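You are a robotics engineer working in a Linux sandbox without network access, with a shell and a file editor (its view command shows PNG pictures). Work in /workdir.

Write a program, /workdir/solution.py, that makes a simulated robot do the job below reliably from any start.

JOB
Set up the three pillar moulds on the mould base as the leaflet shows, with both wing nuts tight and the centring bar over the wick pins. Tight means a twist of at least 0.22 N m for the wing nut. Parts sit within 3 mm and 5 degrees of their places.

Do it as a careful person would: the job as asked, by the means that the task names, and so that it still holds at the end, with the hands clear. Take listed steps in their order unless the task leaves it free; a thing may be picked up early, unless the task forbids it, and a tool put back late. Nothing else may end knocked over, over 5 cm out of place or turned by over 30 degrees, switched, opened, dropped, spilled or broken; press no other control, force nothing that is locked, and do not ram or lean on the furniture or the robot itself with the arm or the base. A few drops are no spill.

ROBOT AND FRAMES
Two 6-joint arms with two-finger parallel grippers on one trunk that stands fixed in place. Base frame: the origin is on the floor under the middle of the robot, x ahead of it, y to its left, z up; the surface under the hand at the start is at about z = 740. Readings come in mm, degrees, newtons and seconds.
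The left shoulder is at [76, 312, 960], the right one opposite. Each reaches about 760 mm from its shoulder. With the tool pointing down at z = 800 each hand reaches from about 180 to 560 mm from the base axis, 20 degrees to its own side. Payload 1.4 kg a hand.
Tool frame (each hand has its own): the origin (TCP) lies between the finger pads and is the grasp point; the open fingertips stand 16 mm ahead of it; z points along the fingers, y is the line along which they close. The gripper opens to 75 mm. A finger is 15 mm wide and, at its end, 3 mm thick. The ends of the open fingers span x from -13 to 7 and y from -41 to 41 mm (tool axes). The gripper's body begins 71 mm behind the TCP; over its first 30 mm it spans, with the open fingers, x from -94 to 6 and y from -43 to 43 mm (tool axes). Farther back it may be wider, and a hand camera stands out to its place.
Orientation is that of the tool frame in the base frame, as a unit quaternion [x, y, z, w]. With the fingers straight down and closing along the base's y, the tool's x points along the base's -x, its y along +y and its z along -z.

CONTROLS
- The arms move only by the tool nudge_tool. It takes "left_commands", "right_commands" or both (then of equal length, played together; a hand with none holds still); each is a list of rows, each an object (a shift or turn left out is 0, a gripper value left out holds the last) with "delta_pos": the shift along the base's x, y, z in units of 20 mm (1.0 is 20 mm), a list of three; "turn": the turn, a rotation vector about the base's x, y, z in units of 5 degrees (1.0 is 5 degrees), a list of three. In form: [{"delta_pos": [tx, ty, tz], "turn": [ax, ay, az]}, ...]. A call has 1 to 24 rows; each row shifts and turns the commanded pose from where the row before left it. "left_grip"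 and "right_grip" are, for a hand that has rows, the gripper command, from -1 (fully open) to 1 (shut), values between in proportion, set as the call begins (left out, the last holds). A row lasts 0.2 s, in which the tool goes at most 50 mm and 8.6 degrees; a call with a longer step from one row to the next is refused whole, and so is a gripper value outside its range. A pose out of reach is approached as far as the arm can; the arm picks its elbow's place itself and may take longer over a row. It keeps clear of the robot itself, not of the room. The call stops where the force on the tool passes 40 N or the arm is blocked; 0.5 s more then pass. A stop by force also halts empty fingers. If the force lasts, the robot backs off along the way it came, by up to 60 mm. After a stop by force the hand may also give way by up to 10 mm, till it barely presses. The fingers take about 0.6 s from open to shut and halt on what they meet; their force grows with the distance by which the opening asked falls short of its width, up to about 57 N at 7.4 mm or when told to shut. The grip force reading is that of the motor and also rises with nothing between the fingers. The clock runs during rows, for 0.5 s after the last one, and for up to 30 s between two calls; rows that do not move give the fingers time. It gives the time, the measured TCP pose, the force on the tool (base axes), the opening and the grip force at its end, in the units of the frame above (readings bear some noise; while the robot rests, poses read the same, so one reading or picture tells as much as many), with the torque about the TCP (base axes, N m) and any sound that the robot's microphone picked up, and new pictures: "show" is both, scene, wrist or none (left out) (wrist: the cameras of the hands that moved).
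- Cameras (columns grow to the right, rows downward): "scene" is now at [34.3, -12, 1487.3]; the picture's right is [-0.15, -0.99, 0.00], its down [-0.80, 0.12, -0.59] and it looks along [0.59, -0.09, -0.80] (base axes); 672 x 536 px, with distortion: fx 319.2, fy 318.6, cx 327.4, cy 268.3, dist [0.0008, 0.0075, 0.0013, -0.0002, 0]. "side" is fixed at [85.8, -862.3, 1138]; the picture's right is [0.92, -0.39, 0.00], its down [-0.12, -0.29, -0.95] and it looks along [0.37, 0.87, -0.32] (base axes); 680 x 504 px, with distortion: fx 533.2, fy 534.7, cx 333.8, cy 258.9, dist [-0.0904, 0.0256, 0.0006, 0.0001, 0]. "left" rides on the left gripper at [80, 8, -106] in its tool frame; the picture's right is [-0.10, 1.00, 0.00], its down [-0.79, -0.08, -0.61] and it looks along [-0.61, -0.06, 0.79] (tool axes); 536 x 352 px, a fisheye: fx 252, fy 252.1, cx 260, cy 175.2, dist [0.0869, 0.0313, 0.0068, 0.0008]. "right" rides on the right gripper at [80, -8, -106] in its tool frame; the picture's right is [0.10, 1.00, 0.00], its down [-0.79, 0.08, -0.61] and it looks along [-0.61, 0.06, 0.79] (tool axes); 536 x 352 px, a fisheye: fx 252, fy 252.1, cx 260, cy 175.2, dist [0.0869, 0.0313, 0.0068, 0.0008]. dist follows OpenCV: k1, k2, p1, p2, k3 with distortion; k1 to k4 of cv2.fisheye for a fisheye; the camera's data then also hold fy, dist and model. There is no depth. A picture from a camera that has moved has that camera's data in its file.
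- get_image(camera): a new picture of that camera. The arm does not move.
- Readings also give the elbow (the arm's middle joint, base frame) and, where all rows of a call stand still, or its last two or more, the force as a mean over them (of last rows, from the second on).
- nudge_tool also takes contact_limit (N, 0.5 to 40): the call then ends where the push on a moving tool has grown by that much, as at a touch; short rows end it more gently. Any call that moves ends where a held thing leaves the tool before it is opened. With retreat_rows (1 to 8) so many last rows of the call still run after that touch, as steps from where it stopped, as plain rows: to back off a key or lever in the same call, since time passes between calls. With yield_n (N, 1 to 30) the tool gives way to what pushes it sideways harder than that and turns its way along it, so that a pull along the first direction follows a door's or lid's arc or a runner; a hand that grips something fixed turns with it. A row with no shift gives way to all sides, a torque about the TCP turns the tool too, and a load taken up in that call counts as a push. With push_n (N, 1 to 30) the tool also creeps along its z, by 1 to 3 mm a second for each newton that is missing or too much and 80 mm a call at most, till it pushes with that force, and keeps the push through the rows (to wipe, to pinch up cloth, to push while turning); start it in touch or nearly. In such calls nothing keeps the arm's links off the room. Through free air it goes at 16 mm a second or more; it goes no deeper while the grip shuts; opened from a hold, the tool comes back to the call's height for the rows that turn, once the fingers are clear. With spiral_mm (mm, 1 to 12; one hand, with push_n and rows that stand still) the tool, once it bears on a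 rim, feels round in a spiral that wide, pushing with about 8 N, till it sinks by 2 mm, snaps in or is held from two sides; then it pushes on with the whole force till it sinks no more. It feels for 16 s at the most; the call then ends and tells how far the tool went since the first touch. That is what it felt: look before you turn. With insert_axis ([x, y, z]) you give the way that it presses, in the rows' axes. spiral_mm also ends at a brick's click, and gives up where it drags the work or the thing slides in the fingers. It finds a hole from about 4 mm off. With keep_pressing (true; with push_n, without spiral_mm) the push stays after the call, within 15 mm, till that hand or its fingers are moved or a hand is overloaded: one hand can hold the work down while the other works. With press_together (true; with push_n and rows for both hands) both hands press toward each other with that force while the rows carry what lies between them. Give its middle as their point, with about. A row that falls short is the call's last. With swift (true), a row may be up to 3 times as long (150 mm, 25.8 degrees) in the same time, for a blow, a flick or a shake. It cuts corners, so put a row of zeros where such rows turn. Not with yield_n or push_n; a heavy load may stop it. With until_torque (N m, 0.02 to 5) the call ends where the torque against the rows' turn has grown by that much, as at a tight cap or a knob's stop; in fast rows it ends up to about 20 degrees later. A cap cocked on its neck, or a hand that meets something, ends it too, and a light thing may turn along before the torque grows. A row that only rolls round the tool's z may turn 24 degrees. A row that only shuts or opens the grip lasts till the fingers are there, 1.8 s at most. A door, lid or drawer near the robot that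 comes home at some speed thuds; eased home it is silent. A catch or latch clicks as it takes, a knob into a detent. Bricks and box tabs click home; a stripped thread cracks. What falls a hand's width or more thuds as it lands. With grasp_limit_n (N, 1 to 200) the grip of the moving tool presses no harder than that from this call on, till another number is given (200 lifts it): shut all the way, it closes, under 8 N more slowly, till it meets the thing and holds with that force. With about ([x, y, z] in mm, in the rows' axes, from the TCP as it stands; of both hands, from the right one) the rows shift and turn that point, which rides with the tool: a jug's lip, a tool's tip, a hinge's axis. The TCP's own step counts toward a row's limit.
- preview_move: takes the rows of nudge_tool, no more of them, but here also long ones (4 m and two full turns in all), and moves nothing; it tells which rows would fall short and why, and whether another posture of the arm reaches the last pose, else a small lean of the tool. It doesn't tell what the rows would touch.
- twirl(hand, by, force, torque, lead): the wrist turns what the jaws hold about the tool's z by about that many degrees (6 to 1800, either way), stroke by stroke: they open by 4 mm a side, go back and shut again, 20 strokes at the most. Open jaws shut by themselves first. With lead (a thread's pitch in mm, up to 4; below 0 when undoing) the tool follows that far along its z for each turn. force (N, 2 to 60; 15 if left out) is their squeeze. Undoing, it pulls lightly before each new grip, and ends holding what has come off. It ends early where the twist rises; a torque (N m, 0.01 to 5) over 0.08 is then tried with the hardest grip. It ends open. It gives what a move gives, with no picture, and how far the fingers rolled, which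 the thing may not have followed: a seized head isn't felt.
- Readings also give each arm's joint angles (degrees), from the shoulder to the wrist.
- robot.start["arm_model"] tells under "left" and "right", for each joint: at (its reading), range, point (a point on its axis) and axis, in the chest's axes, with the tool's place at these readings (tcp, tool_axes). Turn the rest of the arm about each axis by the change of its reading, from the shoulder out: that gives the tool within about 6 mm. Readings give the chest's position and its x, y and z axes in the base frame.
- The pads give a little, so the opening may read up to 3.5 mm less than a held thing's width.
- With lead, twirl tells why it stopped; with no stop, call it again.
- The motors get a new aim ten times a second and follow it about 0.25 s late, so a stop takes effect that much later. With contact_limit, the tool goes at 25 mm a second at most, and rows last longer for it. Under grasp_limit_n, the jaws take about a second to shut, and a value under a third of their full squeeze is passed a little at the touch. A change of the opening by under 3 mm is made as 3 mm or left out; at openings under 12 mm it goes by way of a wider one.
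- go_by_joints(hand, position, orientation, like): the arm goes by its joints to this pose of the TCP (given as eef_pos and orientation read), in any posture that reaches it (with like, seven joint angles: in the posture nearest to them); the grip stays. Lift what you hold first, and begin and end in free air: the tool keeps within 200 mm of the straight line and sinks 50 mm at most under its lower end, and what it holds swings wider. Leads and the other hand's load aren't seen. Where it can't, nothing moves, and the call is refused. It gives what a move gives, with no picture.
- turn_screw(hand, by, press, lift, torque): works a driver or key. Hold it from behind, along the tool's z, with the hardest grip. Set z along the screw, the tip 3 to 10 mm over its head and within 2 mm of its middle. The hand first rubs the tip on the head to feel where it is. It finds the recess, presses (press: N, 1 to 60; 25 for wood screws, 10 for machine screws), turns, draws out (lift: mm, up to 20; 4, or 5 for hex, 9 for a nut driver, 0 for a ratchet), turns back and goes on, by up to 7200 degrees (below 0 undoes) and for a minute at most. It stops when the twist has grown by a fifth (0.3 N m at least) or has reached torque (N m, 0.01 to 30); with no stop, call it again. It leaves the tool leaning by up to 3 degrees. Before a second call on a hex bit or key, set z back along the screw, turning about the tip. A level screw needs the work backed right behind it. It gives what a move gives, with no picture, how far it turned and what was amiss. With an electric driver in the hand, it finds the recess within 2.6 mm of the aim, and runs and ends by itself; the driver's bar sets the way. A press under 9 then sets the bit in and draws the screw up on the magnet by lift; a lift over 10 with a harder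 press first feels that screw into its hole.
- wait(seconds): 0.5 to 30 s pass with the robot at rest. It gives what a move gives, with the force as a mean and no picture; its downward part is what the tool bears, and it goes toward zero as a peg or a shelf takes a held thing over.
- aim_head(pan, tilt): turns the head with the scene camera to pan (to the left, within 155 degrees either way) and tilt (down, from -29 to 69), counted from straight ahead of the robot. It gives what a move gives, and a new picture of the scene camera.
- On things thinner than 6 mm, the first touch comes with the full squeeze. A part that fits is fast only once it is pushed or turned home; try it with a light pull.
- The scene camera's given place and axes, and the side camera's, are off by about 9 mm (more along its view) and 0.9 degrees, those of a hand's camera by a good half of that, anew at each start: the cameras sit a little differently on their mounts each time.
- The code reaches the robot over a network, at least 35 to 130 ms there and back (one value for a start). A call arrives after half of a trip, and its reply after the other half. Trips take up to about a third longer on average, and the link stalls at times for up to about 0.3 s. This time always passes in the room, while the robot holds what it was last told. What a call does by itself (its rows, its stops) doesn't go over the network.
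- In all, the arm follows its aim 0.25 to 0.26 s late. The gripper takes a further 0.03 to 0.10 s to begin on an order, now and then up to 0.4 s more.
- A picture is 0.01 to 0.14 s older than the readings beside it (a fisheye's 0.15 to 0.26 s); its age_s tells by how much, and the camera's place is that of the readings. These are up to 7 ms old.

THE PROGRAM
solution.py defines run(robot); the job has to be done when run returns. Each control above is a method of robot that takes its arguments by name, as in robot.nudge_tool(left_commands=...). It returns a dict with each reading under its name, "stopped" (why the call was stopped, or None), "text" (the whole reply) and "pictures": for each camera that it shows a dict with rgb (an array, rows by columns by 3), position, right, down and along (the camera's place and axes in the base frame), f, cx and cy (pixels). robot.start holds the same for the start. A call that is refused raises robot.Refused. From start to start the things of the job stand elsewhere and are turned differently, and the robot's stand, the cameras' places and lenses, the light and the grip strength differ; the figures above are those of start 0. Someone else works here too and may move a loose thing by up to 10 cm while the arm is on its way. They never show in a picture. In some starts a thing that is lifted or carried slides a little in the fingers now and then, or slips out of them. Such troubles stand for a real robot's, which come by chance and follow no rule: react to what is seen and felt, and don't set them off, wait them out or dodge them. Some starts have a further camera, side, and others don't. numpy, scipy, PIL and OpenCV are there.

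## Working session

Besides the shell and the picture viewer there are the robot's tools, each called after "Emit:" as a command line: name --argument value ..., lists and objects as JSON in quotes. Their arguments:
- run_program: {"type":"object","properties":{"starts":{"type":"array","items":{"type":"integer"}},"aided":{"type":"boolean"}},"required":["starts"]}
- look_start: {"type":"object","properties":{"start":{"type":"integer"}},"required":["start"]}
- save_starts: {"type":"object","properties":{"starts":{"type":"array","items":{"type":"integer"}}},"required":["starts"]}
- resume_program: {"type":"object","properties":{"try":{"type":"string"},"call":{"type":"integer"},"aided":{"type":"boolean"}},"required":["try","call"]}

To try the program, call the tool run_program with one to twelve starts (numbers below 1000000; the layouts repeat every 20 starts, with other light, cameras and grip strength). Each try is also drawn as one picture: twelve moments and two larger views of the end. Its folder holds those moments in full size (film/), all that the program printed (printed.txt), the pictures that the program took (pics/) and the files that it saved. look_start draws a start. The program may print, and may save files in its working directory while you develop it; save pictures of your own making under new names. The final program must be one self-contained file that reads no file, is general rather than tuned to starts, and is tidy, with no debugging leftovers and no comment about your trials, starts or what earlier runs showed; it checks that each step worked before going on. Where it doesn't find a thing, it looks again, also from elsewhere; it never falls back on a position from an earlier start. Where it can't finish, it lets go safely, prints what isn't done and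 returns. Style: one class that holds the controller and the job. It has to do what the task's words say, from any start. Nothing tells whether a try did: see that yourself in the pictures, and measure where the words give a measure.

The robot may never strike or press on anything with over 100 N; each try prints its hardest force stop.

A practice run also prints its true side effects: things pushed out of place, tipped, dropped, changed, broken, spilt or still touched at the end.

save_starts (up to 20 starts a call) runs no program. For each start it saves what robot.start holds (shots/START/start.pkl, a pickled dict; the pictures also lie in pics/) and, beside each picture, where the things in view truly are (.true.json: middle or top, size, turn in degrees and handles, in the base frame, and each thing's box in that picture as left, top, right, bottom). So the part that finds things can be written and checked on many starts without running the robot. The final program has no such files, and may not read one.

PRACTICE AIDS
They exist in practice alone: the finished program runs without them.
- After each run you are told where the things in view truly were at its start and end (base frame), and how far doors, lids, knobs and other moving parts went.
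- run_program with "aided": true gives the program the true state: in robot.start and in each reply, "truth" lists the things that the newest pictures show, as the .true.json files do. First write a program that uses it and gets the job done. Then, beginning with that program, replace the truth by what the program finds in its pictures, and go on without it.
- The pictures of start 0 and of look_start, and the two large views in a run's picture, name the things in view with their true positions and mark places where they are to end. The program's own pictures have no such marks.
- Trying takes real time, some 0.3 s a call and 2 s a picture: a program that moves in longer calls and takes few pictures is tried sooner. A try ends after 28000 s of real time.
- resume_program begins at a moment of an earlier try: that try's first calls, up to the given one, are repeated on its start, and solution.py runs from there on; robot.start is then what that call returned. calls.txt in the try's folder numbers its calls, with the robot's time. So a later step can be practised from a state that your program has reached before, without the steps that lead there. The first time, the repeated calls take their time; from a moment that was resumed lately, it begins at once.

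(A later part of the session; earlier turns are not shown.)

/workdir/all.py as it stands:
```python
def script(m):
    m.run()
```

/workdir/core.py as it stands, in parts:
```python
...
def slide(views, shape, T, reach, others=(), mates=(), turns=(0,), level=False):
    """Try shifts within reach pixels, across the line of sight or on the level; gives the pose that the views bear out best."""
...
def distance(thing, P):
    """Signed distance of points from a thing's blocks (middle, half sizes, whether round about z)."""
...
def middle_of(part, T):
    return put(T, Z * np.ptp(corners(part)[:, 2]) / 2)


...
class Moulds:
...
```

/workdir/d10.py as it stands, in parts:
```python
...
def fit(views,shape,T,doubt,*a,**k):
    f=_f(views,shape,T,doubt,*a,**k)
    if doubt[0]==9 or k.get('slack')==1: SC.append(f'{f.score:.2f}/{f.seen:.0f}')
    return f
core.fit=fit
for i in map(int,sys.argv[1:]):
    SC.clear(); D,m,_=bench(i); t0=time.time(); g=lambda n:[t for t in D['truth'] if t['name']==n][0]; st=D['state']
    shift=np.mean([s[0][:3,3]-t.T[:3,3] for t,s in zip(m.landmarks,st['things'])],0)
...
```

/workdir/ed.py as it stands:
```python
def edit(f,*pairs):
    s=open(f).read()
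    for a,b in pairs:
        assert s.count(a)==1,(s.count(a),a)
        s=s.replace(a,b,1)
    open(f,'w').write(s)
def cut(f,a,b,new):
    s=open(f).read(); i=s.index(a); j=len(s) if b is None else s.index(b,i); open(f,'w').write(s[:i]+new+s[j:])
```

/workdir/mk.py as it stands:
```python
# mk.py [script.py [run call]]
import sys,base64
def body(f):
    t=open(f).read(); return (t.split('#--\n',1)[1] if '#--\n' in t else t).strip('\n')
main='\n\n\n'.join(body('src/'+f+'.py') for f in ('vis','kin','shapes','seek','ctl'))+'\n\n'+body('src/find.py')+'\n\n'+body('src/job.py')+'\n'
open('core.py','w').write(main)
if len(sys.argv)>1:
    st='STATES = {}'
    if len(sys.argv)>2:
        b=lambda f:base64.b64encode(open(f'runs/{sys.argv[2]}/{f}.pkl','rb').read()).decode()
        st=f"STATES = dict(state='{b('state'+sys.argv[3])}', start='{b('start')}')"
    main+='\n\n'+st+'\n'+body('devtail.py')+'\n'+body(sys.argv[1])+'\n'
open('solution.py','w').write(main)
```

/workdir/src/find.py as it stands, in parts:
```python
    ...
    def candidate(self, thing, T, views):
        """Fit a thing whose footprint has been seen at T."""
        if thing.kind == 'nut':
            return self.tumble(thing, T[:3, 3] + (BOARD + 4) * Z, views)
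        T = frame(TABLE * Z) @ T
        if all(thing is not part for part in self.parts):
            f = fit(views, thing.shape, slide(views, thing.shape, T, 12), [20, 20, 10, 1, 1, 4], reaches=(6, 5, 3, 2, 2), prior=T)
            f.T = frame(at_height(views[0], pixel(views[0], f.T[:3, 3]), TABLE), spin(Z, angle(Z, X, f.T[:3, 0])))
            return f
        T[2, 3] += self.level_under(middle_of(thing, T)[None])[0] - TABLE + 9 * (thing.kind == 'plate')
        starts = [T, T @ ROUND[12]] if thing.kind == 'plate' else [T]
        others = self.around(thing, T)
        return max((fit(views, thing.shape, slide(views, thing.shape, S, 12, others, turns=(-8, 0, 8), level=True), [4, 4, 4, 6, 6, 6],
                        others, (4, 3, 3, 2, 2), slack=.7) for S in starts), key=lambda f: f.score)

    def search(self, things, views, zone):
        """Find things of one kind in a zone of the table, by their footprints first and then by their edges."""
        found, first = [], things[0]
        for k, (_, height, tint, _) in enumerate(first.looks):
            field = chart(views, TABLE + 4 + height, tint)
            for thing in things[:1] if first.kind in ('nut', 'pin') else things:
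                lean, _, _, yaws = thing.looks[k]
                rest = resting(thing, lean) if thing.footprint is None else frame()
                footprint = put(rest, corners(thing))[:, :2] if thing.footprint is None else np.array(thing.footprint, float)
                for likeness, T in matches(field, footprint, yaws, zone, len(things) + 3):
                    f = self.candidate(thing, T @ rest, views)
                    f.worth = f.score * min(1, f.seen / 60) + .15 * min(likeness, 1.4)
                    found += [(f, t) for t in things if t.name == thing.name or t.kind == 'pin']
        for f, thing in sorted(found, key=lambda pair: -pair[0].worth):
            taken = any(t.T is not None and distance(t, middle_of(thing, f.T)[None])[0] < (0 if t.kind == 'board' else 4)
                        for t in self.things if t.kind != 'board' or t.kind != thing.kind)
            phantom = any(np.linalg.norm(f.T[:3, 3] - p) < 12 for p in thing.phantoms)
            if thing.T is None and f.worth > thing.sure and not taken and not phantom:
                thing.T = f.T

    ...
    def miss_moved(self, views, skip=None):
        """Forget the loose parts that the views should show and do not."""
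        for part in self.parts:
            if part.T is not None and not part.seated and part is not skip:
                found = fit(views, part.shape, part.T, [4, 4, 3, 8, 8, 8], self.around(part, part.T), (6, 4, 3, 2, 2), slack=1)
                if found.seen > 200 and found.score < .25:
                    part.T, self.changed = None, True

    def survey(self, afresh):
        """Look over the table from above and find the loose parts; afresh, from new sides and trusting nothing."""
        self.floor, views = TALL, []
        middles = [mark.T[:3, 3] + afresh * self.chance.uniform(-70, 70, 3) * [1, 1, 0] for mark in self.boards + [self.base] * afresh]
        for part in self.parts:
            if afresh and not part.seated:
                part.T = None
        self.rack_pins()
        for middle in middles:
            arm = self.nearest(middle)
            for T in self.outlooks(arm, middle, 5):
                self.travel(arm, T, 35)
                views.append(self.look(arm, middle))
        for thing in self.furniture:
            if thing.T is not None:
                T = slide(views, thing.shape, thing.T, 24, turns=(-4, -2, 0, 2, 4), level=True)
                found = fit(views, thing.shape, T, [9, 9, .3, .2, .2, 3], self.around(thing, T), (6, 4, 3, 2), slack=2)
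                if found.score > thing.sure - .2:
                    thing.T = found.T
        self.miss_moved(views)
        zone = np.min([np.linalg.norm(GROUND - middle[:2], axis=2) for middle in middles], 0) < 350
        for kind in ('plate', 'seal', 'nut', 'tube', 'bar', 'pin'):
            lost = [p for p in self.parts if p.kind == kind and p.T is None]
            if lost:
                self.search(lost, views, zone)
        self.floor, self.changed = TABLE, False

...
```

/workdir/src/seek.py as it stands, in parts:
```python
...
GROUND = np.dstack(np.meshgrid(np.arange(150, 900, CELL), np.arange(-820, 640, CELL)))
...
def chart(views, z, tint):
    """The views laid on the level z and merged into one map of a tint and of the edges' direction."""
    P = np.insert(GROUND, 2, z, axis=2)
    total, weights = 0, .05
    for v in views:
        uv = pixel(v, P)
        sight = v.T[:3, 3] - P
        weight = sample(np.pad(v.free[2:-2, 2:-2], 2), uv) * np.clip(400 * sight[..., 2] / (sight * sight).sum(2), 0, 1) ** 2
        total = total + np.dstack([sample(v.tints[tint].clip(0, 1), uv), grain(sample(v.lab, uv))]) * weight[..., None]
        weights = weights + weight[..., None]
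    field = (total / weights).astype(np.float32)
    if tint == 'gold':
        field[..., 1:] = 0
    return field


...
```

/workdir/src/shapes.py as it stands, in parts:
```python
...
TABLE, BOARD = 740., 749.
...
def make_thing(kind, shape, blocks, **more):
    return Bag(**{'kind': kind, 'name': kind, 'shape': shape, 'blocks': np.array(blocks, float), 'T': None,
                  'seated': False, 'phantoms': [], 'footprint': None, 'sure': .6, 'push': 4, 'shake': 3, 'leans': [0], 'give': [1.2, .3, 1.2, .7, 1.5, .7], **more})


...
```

```bash
cd /workdir; python - <<'EOF'
from ed import *
cut('src/find.py',"        for thing in self.furniture:\n            if thing.T","        self.miss_moved(views)\n        zone","""        leaflet = self.furniture[0]
        if leaflet.T is not None:
            T = slide(views, leaflet.shape, leaflet.T, 24, turns=(-4, -2, 0, 2, 4), level=True)
            found = fit(views, leaflet.shape, T, [9, 9, .3, .2, .2, 3], reaches=(6, 4, 3, 2), slack=2)
            leaflet.T = found.T if found.score > .5 else leaflet.T
""")
s=open('d10.py').read()
s=s.replace("for i in map(int","""_c=Moulds.candidate; CAND=[]
def cand(self,thing,T,views):
    f=_c(self,thing,T,views); CAND.append((thing,f)); return f
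Moulds.candidate=cand
for i in map(int""").replace("SC.clear();","SC.clear(); CAND.clear();")
s+="""    if os.environ.get('V'):
        for th,f in sorted(CAND,key=lambda c:-c[1].worth):
            if th.kind in os.environ['V'] and f.worth>.5:
                c=middle_of(th,f.T); t=[t for t in D['truth'] if t['name'].replace('mould ','')==th.name][0]
                near=min((x for x in m.things if x.T is not None and x.kind!=th.kind),key=lambda x:distance(x,c[None])[0])
                print('    ',th.name,'w%.2f s%.2f n%d'%(f.worth,f.score,f.seen),c.round(),'e',np.linalg.norm(c-t['centre']).round(),near.name,distance(near,c[None]).round())
"""
open('d10.py','w').write(s)
EOF
python mk.py all.py; export OMP_NUM_THREADS=1; (V=seal,tube python d10.py 5 19 > o1.txt 2>&1 & V=tube python d10.py 10 16 17 > o2.txt 2>&1; wait); cat o1.txt o2.txt | cut -c1-110 | grep -v "e [0-4].0 "
```

```text
5 28 0.74/2710 0.85/525 0.85/416 0.74/509 leaf [5. 2.] 0 tray [0. 0. 0.] se e2 se e4 **se e521 t1/16 y0** tu e
     small seal w1.03 s0.84 n88 [ 409. -368.  753.] e 519.0 clamp board [4.]
     small seal w0.92 s0.71 n300 [ 471. -369.  757.] e 540.0 clamp board [-0.]
     medium seal w0.80 s0.59 n462 [407.  92. 751.] e 5.0 seal board [4.]
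     small seal w0.77 s0.56 n351 [405.  89. 751.] e 142.0 seal board [7.]
     small tube w0.75 s0.58 n623 [608. -97. 756.] e 265.0 leaflet [-15.]
     small tube w0.72 s0.55 n619 [ 607. -130.  757.] e 297.0 leaflet [-14.]
     medium seal w0.72 s0.51 n518 [351. 337. 746.] e 256.0 seal board [21.]
     large seal w0.69 s0.54 n233 [ 464. -369.  756.] e 707.0 clamp plate [2.]
     small tube w0.69 s0.55 n293 [628. 210. 776.] e 64.0 leaflet [-7.]
     medium seal w0.69 s0.49 n230 [ 468. -367.  759.] e 459.0 clamp plate [-2.]
     medium tube w0.68 s0.53 n288 [632. 208. 785.] e 179.0 leaflet [-14.]
     large seal w0.67 s0.46 n433 [408.  97. 748.] e 239.0 seal board [-1.]
     medium tube w0.65 s0.50 n447 [636. 206. 768.] e 184.0 leaflet [-1.]
     small tube w0.61 s0.43 n680 [ 605. -144.  758.] e 310.0 leaflet [-14.]
     large tube w0.59 s0.45 n381 [629. 203. 784.] e 339.0 leaflet [-15.]
     large tube w0.59 s0.48 n260 [ 704. -553.  774.] e 868.0 tray [-25.]
     large tube w0.58 s0.37 n931 [ 482. -370.  770.] e 611.0 clamp plate [7.]
     small tube w0.56 s0.35 n1104 [459. 261. 791.] e 157.0 seal board [40.]
     large tube w0.55 s0.41 n301 [637.  -4. 785.] e 408.0 leaflet [-14.]
     medium tube w0.55 s0.34 n1505 [291. 209. 791.] e 179.0 seal board [42.]
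     small seal w0.55 s0.34 n502 [350. 342. 743.] e 226.0 seal board [26.]
     large tube w0.55 s0.38 n1473 [454. 268. 790.] e 174.0 seal board [41.]
     medium tube w0.53 s0.39 n897 [ 483. -363.  771.] e 627.0 clamp plate [7.]
     medium tube w0.53 s0.40 n260 [ 521. -616.  781.] e 881.0 tray [-18.]
     small tube w0.51 s0.35 n889 [321.  14. 776.] e 302.0 base [15.]
     medium seal w0.51 s0.30 n453 [271. 130. 745.] e 142.0 seal board [10.]
     small tube w0.50 s0.34 n1023 [ 606. -116.  778.] e 282.0 leaflet [-2.]
19 26 0.76/2345 0.76/603 0.79/578 0.77/365 leaf [2. 2.] 0 tray [0. 0. 0.] se e2 se e3 **se e593 t3/0 y0** tu e
     small seal w1.04 s0.84 n100 [ 403. -268.  753.] e 591.0 clamp board [4.]
     small seal w0.97 s0.76 n272 [ 466. -265.  757.] e 589.0 clamp board [-1.]
     medium tube w0.84 s0.66 n355 [ 644. -205.  760.] e 539.0 leaflet [-11.]
     medium seal w0.76 s0.55 n485 [449. 402. 757.] e 154.0 seal board [8.]
     medium tube w0.75 s0.57 n406 [ 649. -152.  760.] e 487.0 leaflet [-10.]
     medium seal w0.74 s0.54 n264 [ 463. -262.  758.] e 515.0 clamp plate [-2.]
     medium tube w0.72 s0.56 n393 [ 649. -152.  760.] e 487.0 leaflet [-11.]
     large tube w0.72 s0.54 n1119 [276. 438. 783.] e 5.0 seal board [41.]
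     large seal w0.70 s0.54 n239 [ 458. -266.  756.] e 668.0 clamp plate [-0.]
     small seal w0.69 s0.48 n468 [422. 256. 755.] e 68.0 seal board [6.]
     small tube w0.60 s0.41 n710 [589. 340. 759.] e 76.0 seal board [51.]
     small seal w0.54 s0.33 n429 [454. 397. 756.] e 77.0 seal board [7.]
     large tube w0.54 s0.34 n968 [ 474. -262.  772.] e 722.0 clamp plate [10.]
     medium tube w0.54 s0.33 n1031 [276. 445. 782.] e 333.0 seal board [44.]
     small tube w0.53 s0.33 n309 [ 640. -204.  754.] e 470.0 leaflet [-13.]
     small tube w0.53 s0.32 n435 [ 643. -150.  756.] e 417.0 leaflet [-14.]
     medium seal w0.52 s0.31 n500 [437. 330. 752.] e 81.0 seal board [4.]
     large tube w0.52 s0.34 n855 [ 334. -265.  771.] e 700.0 clamp plate [7.]
     large tube w0.52 s0.35 n846 [ 433. -262.  768.] e 712.0 clamp plate [5.]
     medium tube w0.51 s0.31 n260 [ 505. -446.  777.] e 781.0 tray [-21.]
     large tube w0.51 s0.34 n892 [ 399. -264.  772.] e 707.0 clamp plate [9.]
     small tube w0.51 s0.36 n189 [ 711. -415.  778.] e 690.0 tray [-20.]
     large tube w0.51 s0.34 n924 [ 378. -264.  772.] e 704.0 clamp plate [9.]
     small tube w0.50 s0.32 n561 [ 642. -190.  775.] e 457.0 leaflet [-2.]
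     small tube w0.50 s0.31 n635 [ 641. -148.  780.] e 416.0 leaflet [3.]
10 29 0.80/2777 0.81/630 0.81/557 0.80/531 leaf [ 5. -1.] 0 tray [0. 0. 0.] se e5 se e5 se e5 **large tube LOS
     small tube w0.76 s0.55 n982 [468.  94. 788.] e 12.0 seal board [40.]
     small tube w0.75 s0.59 n404 [ 738. -374.  757.] e 536.0 leaflet [-13.]
     medium tube w0.74 s0.59 n1094 [455. 273. 760.] e 11.0 seal board [59.]
     small tube w0.71 s0.55 n448 [ 732. -321.  757.] e 487.0 leaflet [-13.]
     small tube w0.66 s0.50 n336 [ 737. -357.  757.] e 520.0 leaflet [-13.]
     small tube w0.61 s0.43 n981 [450. 272. 759.] e 183.0 seal board [58.]
     medium tube w0.60 s0.45 n1059 [ 470. -466.  764.] e 738.0 clamp plate [1.]
     large tube w0.58 s0.37 n976 [ 563. -471.  766.] e 564.0 clamp plate [3.]
     small tube w0.57 s0.36 n460 [ 609. -614.  752.] e 721.0 tray [-12.]
     medium tube w0.55 s0.34 n610 [ 607. -614.  759.] e 897.0 tray [-17.]
     large tube w0.55 s0.38 n1078 [ 521. -471.  768.] e 575.0 clamp plate [5.]
     large tube w0.55 s0.37 n1263 [ 421. -470.  769.] e 613.0 clamp plate [6.]
     large tube w0.52 s0.34 n482 [ 619. -614.  757.] e 695.0 tray [-16.]
     large tube w0.51 s0.34 n1193 [ 481. -470.  769.] e 589.0 clamp plate [6.]
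     large tube w0.50 s0.33 n700 [ 611. -614.  762.] e 696.0 tray [-21.]
16 28 0.80/2892 0.86/390 0.87/530 0.80/283 leaf [ 3. -0.] 0 tray [0. 0. 0.] se e3 se e2 **se e4 t4/25 y0** **l
     small tube w0.81 s0.61 n331 [ 654. -264.  756.] e 702.0 leaflet [-15.]
     medium tube w0.80 s0.59 n671 [457. 406. 756.] e 221.0 seal board [42.]
     large tube w0.66 s0.47 n735 [451. 406. 756.] e 180.0 seal board [42.]
     large tube w0.60 s0.42 n1060 [ 335. -320.  766.] e 688.0 clamp plate [3.]
     large tube w0.57 s0.37 n922 [ 478. -320.  766.] e 646.0 clamp plate [4.]
     small tube w0.54 s0.33 n622 [415. 187. 787.] e 229.0 seal board [38.]
     large tube w0.54 s0.36 n906 [405. 191. 787.] e 235.0 seal board [38.]
     small tube w0.53 s0.35 n322 [586. 316. 780.] e 161.0 seal board [55.]
     small tube w0.52 s0.32 n418 [ 651. -281.  753.] e 717.0 leaflet [-13.]
     medium tube w0.52 s0.35 n915 [323.  69. 777.] e 150.0 base [-5.]
     medium tube w0.52 s0.32 n374 [590. 318. 778.] e 222.0 seal board [57.]
17 27 0.83/2735 0.80/417 0.86/308 0.89/427 leaf [ 5. -0.] 0 tray [0. 0. 0.] se e3 se e2 se e4 **large tube LOS
     medium tube w0.86 s0.65 n1201 [459. 273. 789.] e 6.0 seal board [40.]
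     small tube w0.82 s0.61 n874 [498. 197. 788.] e 5.0 seal board [39.]
     small tube w0.78 s0.60 n350 [ 708. -198.  756.] e 446.0 leaflet [-14.]
     small tube w0.76 s0.57 n325 [ 708. -256.  756.] e 497.0 leaflet [-15.]
     small tube w0.75 s0.57 n328 [ 708. -239.  756.] e 482.0 leaflet [-15.]
     medium tube w0.58 s0.41 n707 [410. -89. 775.] e 365.0 base [15.]
     large tube w0.58 s0.37 n944 [ 529. -322.  771.] e 443.0 clamp plate [8.]
     small tube w0.56 s0.39 n625 [ 710. -219.  776.] e 464.0 leaflet [-3.]
     medium tube w0.55 s0.40 n874 [500. 200. 786.] e 80.0 seal board [37.]
     small tube w0.55 s0.38 n637 [ 705. -227.  776.] e 469.0 leaflet [1.]
     small tube w0.54 s0.33 n1029 [455. 271. 789.] e 90.0 seal board [40.]
     medium tube w0.53 s0.36 n541 [ 577. -444.  782.] e 725.0 tray [-16.]
     small tube w0.53 s0.33 n909 [340.  87. 755.] e 199.0 seal board [46.]
     large tube w0.53 s0.36 n1076 [ 479. -324.  769.] e 428.0 clamp plate [6.]
     large tube w0.53 s0.35 n1089 [463. 274. 785.] e 221.0 seal board [36.]
     large tube w0.52 s0.35 n1091 [ 458. -324.  771.] e 422.0 clamp plate [8.]
     large tube w0.51 s0.33 n1189 [ 379. -324.  770.] e 409.0 clamp plate [7.]
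     small tube w0.51 s0.33 n610 [ 706. -243.  779.] e 484.0 leaflet [1.]
```

```bash
cd /workdir; python - <<'EOF'
from ed import *
edit('src/seek.py',("""    if tint == 'gold':
        field[..., 1:] = 0
""","""    if tint in ('red', 'gold'):
        field[..., 1:] *= np.minimum(2 * cv2.dilate(field[..., 0], np.ones((9, 9))), 1)[..., None]
"""))
edit('src/find.py',("""        found, first = [], things[0]
""","""        found, first = [], things[0]
        for known in self.things:
            if known.T is not None and known.kind != 'board' and first in self.parts:
                zone = zone & (distance(known, np.insert(GROUND, 2, BOARD + 10, axis=2)) > 0)
"""),("len(things) + 3","len(things) + 5"))
edit('src/find.py',(" and first in self.parts:"," and first.grasps:"),("if all(thing is not part for part in self.parts):","if not thing.grasps:"))
edit('src/shapes.py',("'seated': False,","'grasps': [], 'seated': False,"))
EOF
python mk.py all.py; export OMP_NUM_THREADS=1; (python d10.py 0 1 2 3 4 5 6 7 8 9 > o1.txt 2>&1 & python d10.py 10 11 12 13 14 15 16 17 18 19 > o2.txt 2>&1; wait); cat o1.txt o2.txt | sed 's/ 0\.[0-9]*\/[0-9]*//g; s/leaf.*tray \[0. 0. 0.\]//'
```

```text
0 33  se e3 **se e4 t2/22 y0** se e4 tu e3 tu e4 tu e2 pl e2 nu e2 nu e2 ba e3
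1 32  se e1 se e1 se e3 tu e1 tu e1 tu e1 pl e2 nu e2 nu e2 ba e3
2 33  se e3 se e4 se e6 tu e2 tu e3 tu e2 pl e3 nu e2 nu e3 ba e3
3 34  se e2 se e2 se e1 tu e2 **tu e14 t90/90 y0** tu e1 pl e3 nu e1 nu e2 ba e3
4 32  se e4 se e3 se e2 tu e2 tu e2 tu e2 pl e4 nu e4 nu e4 ba e5
5 34  se e2 se e4 se e3 tu e1 tu e2 tu e2 pl e3 nu e2 **nu e6 t83/0 y0** ba e3
6 33  se e2 **se e2 t13/0 y0** se e3 tu e2 tu e3 tu e2 pl e3 nu e3 nu e2 ba e3
7 34  se e3 se e4 **se e6 t5/21 y0** tu e2 tu e2 tu e1 pl e3 nu e5 nu e3 ba e3
8 32  se e3 se e2 **se e6 t6/18 y0** tu e3 tu e1 tu e3 pl e2 nu e2 nu e3 ba e2
9 31  se e5 se e4 **se e3 t2/21 y0** tu e2 tu e4 tu e3 pl e2 nu e1 nu e2 ba e3
10 34  se e5 se e5 se e5 tu e2 tu e3 tu e2 pl e2 nu e2 nu e4 ba e2
11 31  se e1 se e1 se e5 tu e1 tu e0 tu e1 pl e1 nu e2 nu e2 ba e2
12 32  se e3 se e2 se e4 tu e2 tu e4 tu e2 pl e4 nu e3 nu e3 ba e5
13 32  se e3 se e2 se e4 tu e2 tu e2 tu e2 pl e2 nu e3 nu e2 ba e3
14 34  se e3 se e4 se e2 tu e2 tu e2 tu e2 pl e2 nu e2 nu e2 ba e3
15 33  se e2 se e4 **se e6 t11/23 y0** tu e1 tu e1 tu e1 pl e3 nu e2 nu e3 ba e2
16 34  se e3 se e2 **se e4 t4/25 y0** tu e2 tu e2 tu e2 pl e2 nu e2 nu e2 ba e3
17 33  se e3 se e2 se e4 tu e2 tu e2 tu e2 pl e2 nu e2 nu e1 ba e2
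18 30  se e4 se e3 se e2 tu e2 tu e3 tu e2 pl e1 nu e1 nu e4 ba e2
19 31  se e2 se e3 **se e2 t12/0 y0** tu e4 tu e2 tu e2 pl e3 nu e1 nu e2 ba e3
```

Emit:
run_program --starts '[0,1,2,3,4,6,8,11,13,17]' --aided true

```text
start 0: the program did not end by itself; ended at 69 s after 28 calls; force stops 0; side effects: none; picture: runs/032_start0/film.png
truly, at the start (base frame, mm): mould base middle [400.0, -120.0, 798.0], turned -178.0 degrees; small seal middle [549.0, 208.0, 753.0], turned -70.0 degrees; wick pin middle [501.0, 274.0, 814.0], turned -90.0 degrees; small mould tube middle [396.0, 46.0, 757.0], turned -2.0 degrees; medium seal middle [301.0, 93.0, 755.0], turned -111.0 degrees; wick pin middle [502.0, 204.0, 814.0], turned -90.0 degrees; medium mould tube middle [470.0, 360.0, 761.0], turned -179.0 degrees; large seal middle [328.0, 187.0, 755.0], turned 122.0 degrees; wick pin middle [501.0, 135.0, 814.0], turned -90.0 degrees; large mould tube middle [408.0, 257.0, 789.0], turned -85.0 degrees; clamp plate middle [410.0, -371.0, 761.0], turned 0.0 degrees; centring bar middle [410.0, -443.0, 764.0], turned -1.0 degrees; wing nut middle [423.0, -222.0, 748.0], turned 66.0 degrees; wing nut middle [521.0, -255.0, 755.0], turned 103.0 degrees; black bag middle [140.0, 815.0, 949.0], its own corners [[8.0, 620.0, 948.0], [272.0, 620.0, 951.0], [272.0, 1020.0, 948.0], [8.0, 1020.0, 948.0]], 100% lying open; clamp board middle [410.0, -345.0, 749.0], turned -90.0 degrees
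truly, at the end (base frame, mm): mould base middle [400.0, -120.0, 798.0], turned -178.0 degrees; small seal middle [549.0, 208.0, 753.0], turned -70.0 degrees; wick pin middle [501.0, 274.0, 814.0], turned -90.0 degrees; small mould tube middle [396.0, 46.0, 757.0], turned -2.0 degrees; medium seal middle [301.0, 93.0, 755.0], turned -111.0 degrees; wick pin middle [502.0, 204.0, 814.0], turned -90.0 degrees; medium mould tube middle [470.0, 360.0, 761.0], turned -179.0 degrees; large seal middle [328.0, 187.0, 755.0], turned 122.0 degrees; wick pin middle [501.0, 135.0, 814.0], turned -90.0 degrees; large mould tube middle [408.0, 257.0, 789.0], turned -85.0 degrees; clamp plate middle [410.0, -371.0, 761.0], turned 0.0 degrees; centring bar middle [410.0, -443.0, 764.0], turned -1.0 degrees; wing nut middle [423.0, -222.0, 748.0], turned 66.0 degrees; wing nut middle [521.0, -255.0, 755.0], turned 103.0 degrees; clamp board middle [410.0, -345.0, 749.0], turned -90.0 degrees; seal board middle [410.0, 205.0, 755.0], turned -90.0 degrees

start 1: the program did not end by itself; ended at 161 s after 65 calls; force stops 0; side effects: none; picture: runs/032_start1/film.png
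truly, at the start (base frame, mm): mould base middle [382.0, -100.0, 798.0], turned 148.0 degrees; small seal middle [303.0, 169.0, 753.0], turned 103.0 degrees; wick pin middle [530.0, 248.0, 814.0], turned -87.0 degrees; small mould tube middle [485.0, 94.0, 789.0], turned -42.0 degrees; medium seal middle [338.0, 63.0, 755.0], turned 87.0 degrees; wick pin middle [534.0, 178.0, 814.0], turned -87.0 degrees; medium mould tube middle [381.0, 174.0, 789.0], turned 97.0 degrees; large seal middle [311.0, 246.0, 755.0], turned 29.0 degrees; wick pin middle [537.0, 109.0, 814.0], turned -87.0 degrees; large mould tube middle [474.0, 181.0, 789.0], turned 33.0 degrees; clamp plate middle [410.0, -421.0, 761.0], turned 0.0 degrees; centring bar middle [390.0, -549.0, 746.0], turned -169.0 degrees; wing nut middle [311.0, -320.0, 755.0], turned 90.0 degrees; wing nut middle [401.0, -361.0, 755.0], turned -157.0 degrees; black bag middle [140.0, 766.0, 949.0], its own corners [[8.0, 570.0, 948.0], [271.0, 570.0, 951.0], [271.0, 970.0, 948.0], [8.0, 970.0, 948.0]], 100% lying open; clamp board middle [410.0, -395.0, 749.0], turned -90.0 degrees
truly, at the end (base frame, mm): mould base middle [382.0, -100.0, 798.0], turned 148.0 degrees; small seal middle [303.0, 169.0, 753.0], turned 103.0 degrees; wick pin middle [530.0, 248.0, 814.0], turned -87.0 degrees; small mould tube middle [485.0, 94.0, 789.0], turned -42.0 degrees; medium seal middle [338.0, 63.0, 755.0], turned 87.0 degrees; wick pin middle [534.0, 178.0, 814.0], turned -87.0 degrees; medium mould tube middle [381.0, 174.0, 789.0], turned 97.0 degrees; large seal middle [311.0, 246.0, 755.0], turned 29.0 degrees; wick pin middle [537.0, 109.0, 814.0], turned -87.0 degrees; large mould tube middle [474.0, 181.0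, 789.0], turned 33.0 degrees; clamp plate middle [410.0, -421.0, 761.0], turned 0.0 degrees; centring bar middle [390.0, -549.0, 746.0], turned -169.0 degrees; wing nut middle [311.0, -320.0, 755.0], turned 90.0 degrees; wing nut middle [401.0, -361.0, 755.0], turned -157.0 degrees; seal board middle [442.0, 174.0, 755.0], turned -87.0 degrees; clamp board middle [410.0, -395.0, 749.0], turned -90.0 degrees

start 2: the program did not end by itself; ended at 52 s after 22 calls; force stops 0; side effects: none; picture: runs/032_start2/film.png
truly, at the start (base frame, mm): mould base middle [405.0, -63.0, 798.0], turned 175.0 degrees; small seal middle [604.0, 41.0, 753.0], turned 16.0 degrees; wick pin middle [579.0, 220.0, 814.0], turned -97.0 degrees; small mould tube middle [410.0, 168.0, 789.0], turned 95.0 degrees; medium seal middle [486.0, 59.0, 755.0], turned 59.0 degrees; wick pin middle [571.0, 151.0, 814.0], turned -97.0 degrees; medium mould tube middle [526.0, 252.0, 789.0], turned -80.0 degrees; large seal middle [417.0, 268.0, 755.0], turned 134.0 degrees; wick pin middle [562.0, 82.0, 814.0], turned -97.0 degrees; large mould tube middle [528.0, 168.0, 789.0], turned -113.0 degrees; clamp plate middle [463.0, -415.0, 761.0], turned 1.0 degrees; centring bar middle [463.0, -561.0, 751.0], turned 87.0 degrees; wing nut middle [405.0, -272.0, 749.0], turned 4.0 degrees; wing nut middle [538.0, -348.0, 755.0], turned -99.0 degrees; black bag middle [190.0, 766.0, 949.0], its own corners [[58.0, 570.0, 948.0], [321.0, 570.0, 951.0], [321.0, 970.0, 948.0], [58.0, 970.0, 948.0]], 100% lying open; candle pack middle [-90.0, 660.0, 989.0], turned 1.0 degrees
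truly, at the end (base frame, mm): mould base middle [405.0, -63.0, 798.0], turned 175.0 degrees; small seal middle [604.0, 41.0, 753.0], turned 16.0 degrees; wick pin middle [579.0, 220.0, 814.0], turned -97.0 degrees; small mould tube middle [410.0, 168.0, 789.0], turned 95.0 degrees; medium seal middle [486.0, 59.0, 755.0], turned 59.0 degrees; wick pin middle [571.0, 151.0, 814.0], turned -97.0 degrees; medium mould tube middle [526.0, 252.0, 789.0], turned -80.0 degrees; large seal middle [417.0, 268.0, 755.0], turned 134.0 degrees; wick pin middle [562.0, 82.0, 814.0], turned -97.0 degrees; large mould tube middle [528.0, 168.0, 789.0], turned -113.0 degrees; clamp plate middle [463.0, -415.0, 761.0], turned 1.0 degrees; centring bar middle [463.0, -561.0, 751.0], turned 87.0 degrees; wing nut middle [405.0, -272.0, 749.0], turned 4.0 degrees; wing nut middle [538.0, -348.0, 755.0], turned -99.0 degrees; seal board middle [480.0, 163.0, 755.0], turned -97.0 degrees; clamp board middle [462.0, -389.0, 749.0], turned -89.0 degrees

start 3: the program ran to its end; ended at 1640 s after 967 calls; force stops 0; side effects: none; picture: runs/032_start3/film.png
truly, at the start (base frame, mm): mould base middle [484.0, -177.0, 798.0], turned 148.0 degrees; small seal middle [423.0, 101.0, 755.0], turned -7.0 degrees; wick pin middle [607.0, 179.0, 814.0], turned -86.0 degrees; small mould tube middle [481.0, 79.0, 789.0], turned -6.0 degrees; medium seal middle [478.0, 5.0, 755.0], turned -159.0 degrees; wick pin middle [612.0, 109.0, 814.0], turned -86.0 degrees; medium mould tube middle [553.0, 270.0, 761.0], turned -3.0 degrees; large seal middle [387.0, 195.0, 755.0], turned -50.0 degrees; wick pin middle [616.0, 40.0, 814.0], turned -86.0 degrees; large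 mould tube middle [571.0, 123.0, 789.0], turned 7.0 degrees; clamp plate middle [510.0, -471.0, 761.0], turned 0.0 degrees; centring bar middle [516.0, -635.0, 746.0], turned 30.0 degrees; wing nut middle [396.0, -319.0, 746.0], turned -158.0 degrees; wing nut middle [456.0, -396.0, 755.0], turned 33.0 degrees; black bag middle [240.0, 716.0, 949.0], its own corners [[108.0, 520.0, 948.0], [371.0, 520.0, 951.0], [371.0, 920.0, 948.0], [108.0, 920.0, 948.0]], 100% lying open; candle pack middle [-40.0, 610.0, 989.0], turned 1.0 degrees
truly, at the end (base frame, mm): mould base middle [484.0, -177.0, 798.0], turned 149.0 degrees; small seal middle [535.0, -209.0, 765.0], turned -33.0 degrees; wick pin middle [533.0, -208.0, 808.0], turned -131.0 degrees; small mould tube middle [535.0, -209.0, 803.0], turned -2.0 degrees; medium seal middle [484.0, -177.0, 765.0], turned -179.0 degrees; wick pin middle [483.0, -177.0, 808.0], turned -68.0 degrees; medium mould tube middle [484.0, -178.0, 803.0], turned -157.0 degrees; large seal middle [433.0, -146.0, 765.0], turned -35.0 degrees; wick pin middle [430.0, -145.0, 808.0], turned 166.0 degrees; large mould tube middle [432.0, -146.0, 803.0], turned -39.0 degrees; clamp plate middle [484.0, -178.0, 846.0], turned 148.0 degrees; centring bar middle [516.0, -635.0, 746.0], turned 30.0 degrees; wing nut middle [575.0, -233.0, 865.0], turned 45.0 degrees; wing nut middle [394.0, -122.0, 865.0], turned 159.0 degrees; candle pack middle [-40.0, 609.0, 973.0], turned -1.0 degrees; candle pack middle [-40.0, 610.0, 989.0], turned 1.0 degrees
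clamp plate: the fingers did not close on it
wing nut: it slipped out of the fingers
wing nut: the fingers did not close on it
wing nut: the fingers did not close on it
wing nut: the fingers did not close on it
wing nut: the fingers did not close on it
wing nut: the fingers did not close on it
wing nut: the fingers did not close on it
wing nut: the fingers did not close on it
wing nut: the fingers did not close on it
wing nut: the fingers did not close on it
wing nut: the fingers did not close on it
wing nut: the fingers did not close on it
wing nut: the fingers did not close on it
Cannot go on: the wing nut could not be set up
Not done: centring bar not in place, wing nut not tight, wing nut not tight
calls 967 real 2461

start 4: the program ran to its end; ended at 1332 s after 703 calls; force stops 0; side effects: none; picture: runs/032_start4/film.png
truly, at the start (base frame, mm): mould base middle [435.0, -111.0, 798.0], turned 39.0 degrees; small seal middle [289.0, 154.0, 755.0], turned -63.0 degrees; wick pin middle [503.0, 228.0, 814.0], turned -88.0 degrees; small mould tube middle [324.0, -6.0, 757.0], turned 0.0 degrees; medium seal middle [274.0, 54.0, 752.0], turned 109.0 degrees; wick pin middle [506.0, 158.0, 814.0], turned -88.0 degrees; medium mould tube middle [453.0, 256.0, 789.0], turned -176.0 degrees; large seal middle [351.0, 247.0, 755.0], turned 37.0 degrees; wick pin middle [508.0, 89.0, 814.0], turned -88.0 degrees; large mould tube middle [405.0, 136.0, 789.0], turned -8.0 degrees; clamp plate middle [410.0, -421.0, 761.0], turned 0.0 degrees; centring bar middle [357.0, -512.0, 753.0], turned 20.0 degrees; wing nut middle [402.0, -328.0, 755.0], turned 60.0 degrees; wing nut middle [313.0, -278.0, 749.0], turned 75.0 degrees; black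 bag middle [140.0, 766.0, 949.0], its own corners [[8.0, 570.0, 948.0], [271.0, 570.0, 951.0], [271.0, 970.0, 948.0], [8.0, 970.0, 948.0]], 100% lying open; clamp board middle [410.0, -395.0, 749.0], turned -90.0 degrees
truly, at the end (base frame, mm): mould base middle [435.0, -110.0, 798.0], turned 39.0 degrees; small seal middle [389.0, -148.0, 766.0], turned -136.0 degrees; wick pin middle [389.0, -148.0, 808.0], turned -140.0 degrees; small mould tube middle [389.0, -148.0, 803.0], turned -50.0 degrees; medium seal middle [435.0, -110.0, 766.0], turned 28.0 degrees; wick pin middle [435.0, -110.0, 808.0], turned -140.0 degrees; medium mould tube middle [434.0, -110.0, 803.0], turned 178.0 degrees; large seal middle [481.0, -73.0, 765.0], turned -60.0 degrees; wick pin middle [482.0, -72.0, 809.0], turned -131.0 degrees; large mould tube middle [481.0, -72.0, 803.0], turned -34.0 degrees; clamp plate middle [435.0, -110.0, 846.0], turned 39.0 degrees; centring bar middle [357.0, -513.0, 753.0], turned 19.0 degrees; wing nut middle [353.0, -177.0, 865.0], turned 171.0 degrees; wing nut middle [313.0, -278.0, 748.0], turned 75.0 degrees; clamp board middle [410.0, -395.0, 749.0], turned -90.0 degrees; seal board middle [415.0, 155.0, 755.0], turned -88.0 degrees
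small seal: the fingers did not close on it
small seal: the fingers did not close on it
small seal: the fingers did not close on it
wing nut: no grasp is in reach
wing nut: no grasp is in reach
wing nut: no grasp is in reach
wing nut: no grasp is in reach
wing nut: no grasp is in reach
wing nut: no grasp is in reach
wing nut: no grasp is in reach
wing nut: no grasp is in reach
wing nut: no grasp is in reach
wing nut: no grasp is in reach
wing nut: no grasp is in reach
wing nut: no grasp is in reach
Cannot go on: the wing nut could not be set up
Not done: wing nut not in place, centring bar not in place, wing nut not tight, wing nut not tight
calls 703 real 1812

start 6: the program did not end by itself; ended at 80 s after 32 calls; force stops 0; side effects: none; picture: runs/032_start6/film.png
truly, at the start (base frame, mm): mould base middle [517.0, -85.0, 798.0], turned 100.0 degrees; small seal middle [383.0, 153.0, 752.0], turned -20.0 degrees; wick pin middle [599.0, 289.0, 814.0], turned -82.0 degrees; small mould tube middle [532.0, 152.0, 789.0], turned 14.0 degrees; medium seal middle [456.0, 126.0, 755.0], turned -82.0 degrees; wick pin middle [609.0, 220.0, 814.0], turned -82.0 degrees; medium mould tube middle [514.0, 302.0, 789.0], turned 91.0 degrees; large seal middle [388.0, 251.0, 755.0], turned -114.0 degrees; wick pin middle [617.0, 151.0, 814.0], turned -82.0 degrees; large mould tube middle [560.0, 218.0, 789.0], turned -63.0 degrees; clamp plate middle [494.0, -367.0, 761.0], turned 1.0 degrees; centring bar middle [480.0, -490.0, 751.0], turned 34.0 degrees; wing nut middle [377.0, -303.0, 755.0], turned -64.0 degrees; wing nut middle [367.0, -249.0, 754.0], turned -165.0 degrees; black bag middle [240.0, 815.0, 949.0], its own corners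 [[108.0, 620.0, 948.0], [372.0, 620.0, 951.0], [372.0, 1020.0, 948.0], [108.0, 1020.0, 948.0]], 100% lying open; candle pack middle [-40.0, 710.0, 989.0], turned 1.0 degrees
truly, at the end (base frame, mm): mould base middle [517.0, -85.0, 798.0], turned 100.0 degrees; small seal middle [383.0, 153.0, 752.0], turned -20.0 degrees; wick pin middle [599.0, 289.0, 814.0], turned -82.0 degrees; small mould tube middle [532.0, 152.0, 789.0], turned 14.0 degrees; medium seal middle [456.0, 126.0, 755.0], turned -82.0 degrees; wick pin middle [609.0, 220.0, 814.0], turned -82.0 degrees; medium mould tube middle [514.0, 302.0, 789.0], turned 91.0 degrees; large seal middle [388.0, 251.0, 755.0], turned -114.0 degrees; wick pin middle [617.0, 151.0, 814.0], turned -82.0 degrees; large mould tube middle [560.0, 218.0, 789.0], turned -63.0 degrees; clamp plate middle [494.0, -367.0, 761.0], turned 1.0 degrees; centring bar middle [480.0, -490.0, 751.0], turned 34.0 degrees; wing nut middle [377.0, -303.0, 755.0], turned -64.0 degrees; wing nut middle [367.0, -249.0, 754.0], turned -165.0 degrees; seal board middle [518.0, 209.0, 755.0], turned -82.0 degrees; clamp board middle [494.0, -341.0, 749.0], turned -89.0 degrees

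start 8: the program ran to its end; ended at 1086 s after 577 calls; force stops 0; side effects: none; picture: runs/032_start8/film.png
truly, at the start (base frame, mm): mould base middle [353.0, -206.0, 798.0], turned 178.0 degrees; small seal middle [502.0, 138.0, 752.0], turned -116.0 degrees; wick pin middle [452.0, 185.0, 814.0], turned -89.0 degrees; small mould tube middle [393.0, 194.0, 789.0], turned -105.0 degrees; medium seal middle [230.0, 33.0, 754.0], turned 50.0 degrees; wick pin middle [453.0, 115.0, 814.0], turned -89.0 degrees; medium mould tube middle [307.0, 48.0, 789.0], turned -37.0 degrees; large seal middle [300.0, 201.0, 755.0], turned 165.0 degrees; wick pin middle [454.0, 46.0, 814.0], turned -89.0 degrees; large mould tube middle [363.0, 126.0, 789.0], turned -4.0 degrees; clamp plate middle [360.0, -471.0, 761.0], turned 0.0 degrees; centring bar middle [271.0, -585.0, 746.0], turned -167.0 degrees; wing nut middle [396.0, -360.0, 755.0], turned -115.0 degrees; wing nut middle [296.0, -332.0, 750.0], turned 16.0 degrees; clamp board middle [360.0, -445.0, 749.0], turned -90.0 degrees; black bag middle [90.0, 715.0, 949.0], its own corners [[-42.0, 520.0, 948.0], [222.0, 520.0, 951.0], [222.0, 920.0, 948.0], [-42.0, 920.0, 948.0]], 100% lying open
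truly, at the end (base frame, mm): mould base middle [353.0, -206.0, 798.0], turned 178.0 degrees; small seal middle [412.0, -208.0, 765.0], turned -109.0 degrees; wick pin middle [413.0, -208.0, 808.0], turned -72.0 degrees; small mould tube middle [412.0, -208.0, 803.0], turned -81.0 degrees; medium seal middle [353.0, -207.0, 765.0], turned 34.0 degrees; wick pin middle [353.0, -207.0, 808.0], turned -130.0 degrees; medium mould tube middle [352.0, -207.0, 803.0], turned -62.0 degrees; large seal middle [293.0, -205.0, 765.0], turned -166.0 degrees; wick pin middle [293.0, -205.0, 808.0], turned -84.0 degrees; large mould tube middle [292.0, -205.0, 803.0], turned -104.0 degrees; clamp plate middle [353.0, -207.0, 846.0], turned 178.0 degrees; centring bar middle [271.0, -585.0, 746.0], turned -167.0 degrees; wing nut middle [396.0, -360.0, 755.0], turned -115.0 degrees; wing nut middle [296.0, -332.0, 750.0], turned 16.0 degrees; clamp board middle [360.0, -445.0, 749.0], turned -90.0 degrees; seal board middle [362.0, 114.0, 755.0], turned -89.0 degrees
large wick pin: things are not where they were
wing nut: no grasp is in reach
wing nut: no grasp is in reach
wing nut: no grasp is in reach
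wing nut: no grasp is in reach
wing nut: no grasp is in reach
wing nut: no grasp is in reach
wing nut: no grasp is in reach
wing nut: no grasp is in reach
wing nut: no grasp is in reach
wing nut: no grasp is in reach
wing nut: no grasp is in reach
wing nut: no grasp is in reach
Cannot go on: the wing nut could not be set up
Not done: wing nut not in place, wing nut not in place, centring bar not in place, wing nut not tight, wing nut not tight
calls 577 real 1484

start 11: the program did not end by itself; ended at 51 s after 22 calls; force stops 0; side effects: none; picture: runs/032_start11/film.png
truly, at the start (base frame, mm): mould base middle [427.0, -111.0, 798.0], turned 159.0 degrees; small seal middle [605.0, 146.0, 752.0], turned 25.0 degrees; wick pin middle [552.0, 274.0, 814.0], turned -90.0 degrees; small mould tube middle [647.0, 216.0, 757.0], turned -88.0 degrees; medium seal middle [342.0, 80.0, 752.0], turned -52.0 degrees; wick pin middle [552.0, 204.0, 814.0], turned -90.0 degrees; medium mould tube middle [447.0, 45.0, 761.0], turned -177.0 degrees; large seal middle [370.0, 275.0, 755.0], turned -114.0 degrees; wick pin middle [550.0, 135.0, 814.0], turned -90.0 degrees; large mould tube middle [477.0, 162.0, 789.0], turned 94.0 degrees; clamp plate middle [460.0, -371.0, 761.0], turned 0.0 degrees; centring bar middle [366.0, -447.0, 760.0], turned -178.0 degrees; wing nut middle [404.0, -253.0, 755.0], turned 99.0 degrees; wing nut middle [555.0, -282.0, 755.0], turned -161.0 degrees; clamp board middle [460.0, -345.0, 749.0], turned -90.0 degrees; black bag middle [190.0, 815.0, 949.0], its own corners [[58.0, 620.0, 948.0], [322.0, 620.0, 951.0], [322.0, 1020.0, 948.0], [58.0, 1020.0, 948.0]], 100% lying open
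truly, at the end (base frame, mm): mould base middle [427.0, -111.0, 798.0], turned 159.0 degrees; small seal middle [605.0, 146.0, 752.0], turned 25.0 degrees; wick pin middle [552.0, 274.0, 814.0], turned -90.0 degrees; small mould tube middle [647.0, 216.0, 757.0], turned -88.0 degrees; medium seal middle [342.0, 80.0, 752.0], turned -52.0 degrees; wick pin middle [552.0, 204.0, 814.0], turned -90.0 degrees; medium mould tube middle [447.0, 45.0, 761.0], turned -177.0 degrees; large seal middle [370.0, 275.0, 755.0], turned -114.0 degrees; wick pin middle [550.0, 135.0, 814.0], turned -90.0 degrees; large mould tube middle [477.0, 162.0, 789.0], turned 94.0 degrees; clamp plate middle [460.0, -371.0, 761.0], turned 0.0 degrees; centring bar middle [366.0, -447.0, 760.0], turned -178.0 degrees; wing nut middle [404.0, -253.0, 755.0], turned 99.0 degrees; wing nut middle [555.0, -282.0, 755.0], turned -161.0 degrees; clamp board middle [460.0, -345.0, 749.0], turned -90.0 degrees; seal board middle [460.0, 205.0, 755.0], turned -90.0 degrees

start 13: the program ran to its end; ended at 2334 s after 1284 calls; force stops 0; side effects: none; picture: runs/032_start13/film.png
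truly, at the start (base frame, mm): mould base middle [326.0, -75.0, 798.0], turned 59.0 degrees; small seal middle [311.0, 320.0, 755.0], turned -93.0 degrees; wick pin middle [450.0, 307.0, 814.0], turned -87.0 degrees; small mould tube middle [551.0, 276.0, 757.0], turned 93.0 degrees; medium seal middle [244.0, 215.0, 755.0], turned -126.0 degrees; wick pin middle [454.0, 238.0, 814.0], turned -87.0 degrees; medium mould tube middle [399.0, 291.0, 789.0], turned -170.0 degrees; large seal middle [238.0, 299.0, 755.0], turned 114.0 degrees; wick pin middle [457.0, 168.0, 814.0], turned -87.0 degrees; large mould tube middle [359.0, 156.0, 789.0], turned 180.0 degrees; clamp plate middle [360.0, -371.0, 761.0], turned 0.0 degrees; centring bar middle [309.0, -486.0, 751.0], turned 28.0 degrees; wing nut middle [259.0, -278.0, 755.0], turned -28.0 degrees; wing nut middle [429.0, -224.0, 748.0], turned -167.0 degrees; black bag middle [90.0, 816.0, 949.0], its own corners [[-42.0, 620.0, 948.0], [221.0, 620.0, 951.0], [221.0, 1020.0, 948.0], [-42.0, 1020.0, 948.0]], 100% lying open; clamp board middle [360.0, -345.0, 749.0], turned -90.0 degrees
truly, at the end (base frame, mm): mould base middle [326.0, -75.0, 798.0], turned 59.0 degrees; small seal middle [295.0, -126.0, 765.0], turned -112.0 degrees; wick pin middle [292.0, -130.0, 808.0], turned -108.0 degrees; small mould tube middle [294.0, -126.0, 803.0], turned 94.0 degrees; medium seal middle [327.0, -75.0, 765.0], turned -128.0 degrees; wick pin middle [329.0, -71.0, 808.0], turned -104.0 degrees; medium mould tube middle [327.0, -74.0, 803.0], turned 113.0 degrees; large seal middle [358.0, -24.0, 765.0], turned -2.0 degrees; wick pin middle [358.0, -21.0, 808.0], turned -105.0 degrees; large mould tube middle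 [358.0, -24.0, 803.0], turned 150.0 degrees; clamp plate middle [326.0, -74.0, 846.0], turned 58.0 degrees; centring bar middle [331.0, -68.0, 866.0], turned 58.0 degrees; wing nut middle [271.0, -165.0, 859.0], turned -30.0 degrees; wing nut middle [382.0, 15.0, 859.0], turned -27.0 degrees; seal board middle [362.0, 234.0, 755.0], turned -87.0 degrees; clamp board middle [361.0, -345.0, 749.0], turned -90.0 degrees
small seal: things are not where they were
The moulds are set up.
calls 1284 real 4425

start 17: the program did not end by itself; ended at 79 s after 32 calls; force stops 0; side effects: none; picture: runs/032_start17/film.png
truly, at the start (base frame, mm): mould base middle [481.0, -36.0, 798.0], turned 20.0 degrees; small seal middle [387.0, 225.0, 755.0], turned -68.0 degrees; wick pin middle [551.0, 316.0, 814.0], turned -88.0 degrees; small mould tube middle [503.0, 196.0, 789.0], turned -27.0 degrees; medium seal middle [605.0, 178.0, 753.0], turned 86.0 degrees; wick pin middle [553.0, 247.0, 814.0], turned -88.0 degrees; medium mould tube middle [465.0, 272.0, 789.0], turned -100.0 degrees; large seal middle [387.0, 314.0, 755.0], turned -88.0 degrees; wick pin middle [555.0, 177.0, 814.0], turned -88.0 degrees; large mould tube middle [351.0, 84.0, 765.0], turned -9.0 degrees; clamp plate middle [460.0, -321.0, 761.0], turned 0.0 degrees; centring bar middle [415.0, -473.0, 746.0], turned -131.0 degrees; wing nut middle [407.0, -190.0, 755.0], turned -51.0 degrees; wing nut middle [353.0, -214.0, 755.0], turned 85.0 degrees; clamp board middle [460.0, -295.0, 749.0], turned -90.0 degrees; black bag middle [190.0, 865.0, 949.0], its own corners [[58.0, 670.0, 948.0], [322.0, 670.0, 951.0], [322.0, 1070.0, 948.0], [58.0, 1070.0, 948.0]],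 100% lying open
truly, at the end (base frame, mm): mould base middle [481.0, -36.0, 798.0], turned 20.0 degrees; small seal middle [387.0, 225.0, 755.0], turned -68.0 degrees; wick pin middle [551.0, 316.0, 814.0], turned -88.0 degrees; small mould tube middle [503.0, 196.0, 789.0], turned -27.0 degrees; medium seal middle [605.0, 178.0, 753.0], turned 86.0 degrees; wick pin middle [553.0, 247.0, 814.0], turned -88.0 degrees; medium mould tube middle [465.0, 272.0, 789.0], turned -100.0 degrees; large seal middle [387.0, 314.0, 755.0], turned -88.0 degrees; wick pin middle [555.0, 177.0, 814.0], turned -88.0 degrees; large mould tube middle [351.0, 84.0, 765.0], turned -9.0 degrees; clamp plate middle [460.0, -321.0, 761.0], turned 0.0 degrees; centring bar middle [415.0, -473.0, 746.0], turned -131.0 degrees; wing nut middle [407.0, -190.0, 755.0], turned -51.0 degrees; wing nut middle [353.0, -214.0, 755.0], turned 85.0 degrees; seal board middle [462.0, 245.0, 755.0], turned -88.0 degrees; mould leaflet middle [798.0, -86.0, 873.0], turned -90.0 degrees
```

```bash
cd /workdir; free -m; nproc; ls runs/032_start0; cat runs/032_start0/printed.txt | tail -5; tail -4 runs/032_start0/calls.txt | cut -c1-200; for i in 1 2 6 11 17; do tail -1 runs/032_start$i/calls.txt | cut -c1-150; cat runs/032_start$i/printed.txt; done; grep MARK runs/032_start13/log.txt
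```

```text
               total        used        free      shared  buff/cache   available
Mem:            3984         353        3659          13         193        3631
Swap:              0           0           0
2
calls.txt
film
film.png
pics
printed.txt
solution.py
start.pkl
25 65.3 s nudge_tool
26 65.4 s get_image
27 69.0 s nudge_tool
28 69.1 s get_image
65 161.2 s get_image
22 51.6 s get_image
32 79.6 s get_image
22 50.7 s get_image
32 79.0 s get_image
== MARK calibrated call 68 t 184.1
== MARK large seal call 126 t 311.0
== MARK medium seal call 165 t 382.2
== MARK small seal call 227 t 497.4
== MARK large wick pin call 271 t 570.0
== MARK medium wick pin call 316 t 635.9
== MARK small wick pin call 356 t 698.3
== MARK large tube call 458 t 855.6
== MARK medium tube call 512 t 943.1
== MARK small tube call 574 t 1058.6
== MARK clamp plate call 611 t 1114.3
== MARK wing nut call 698 t 1257.0
== MARK wing nut call 790 t 1417.8
== MARK wing nut call 931 t 1704.8
== MARK wing nut call 1076 t 2003.8
== MARK centring bar call 1282 t 2327.4
```

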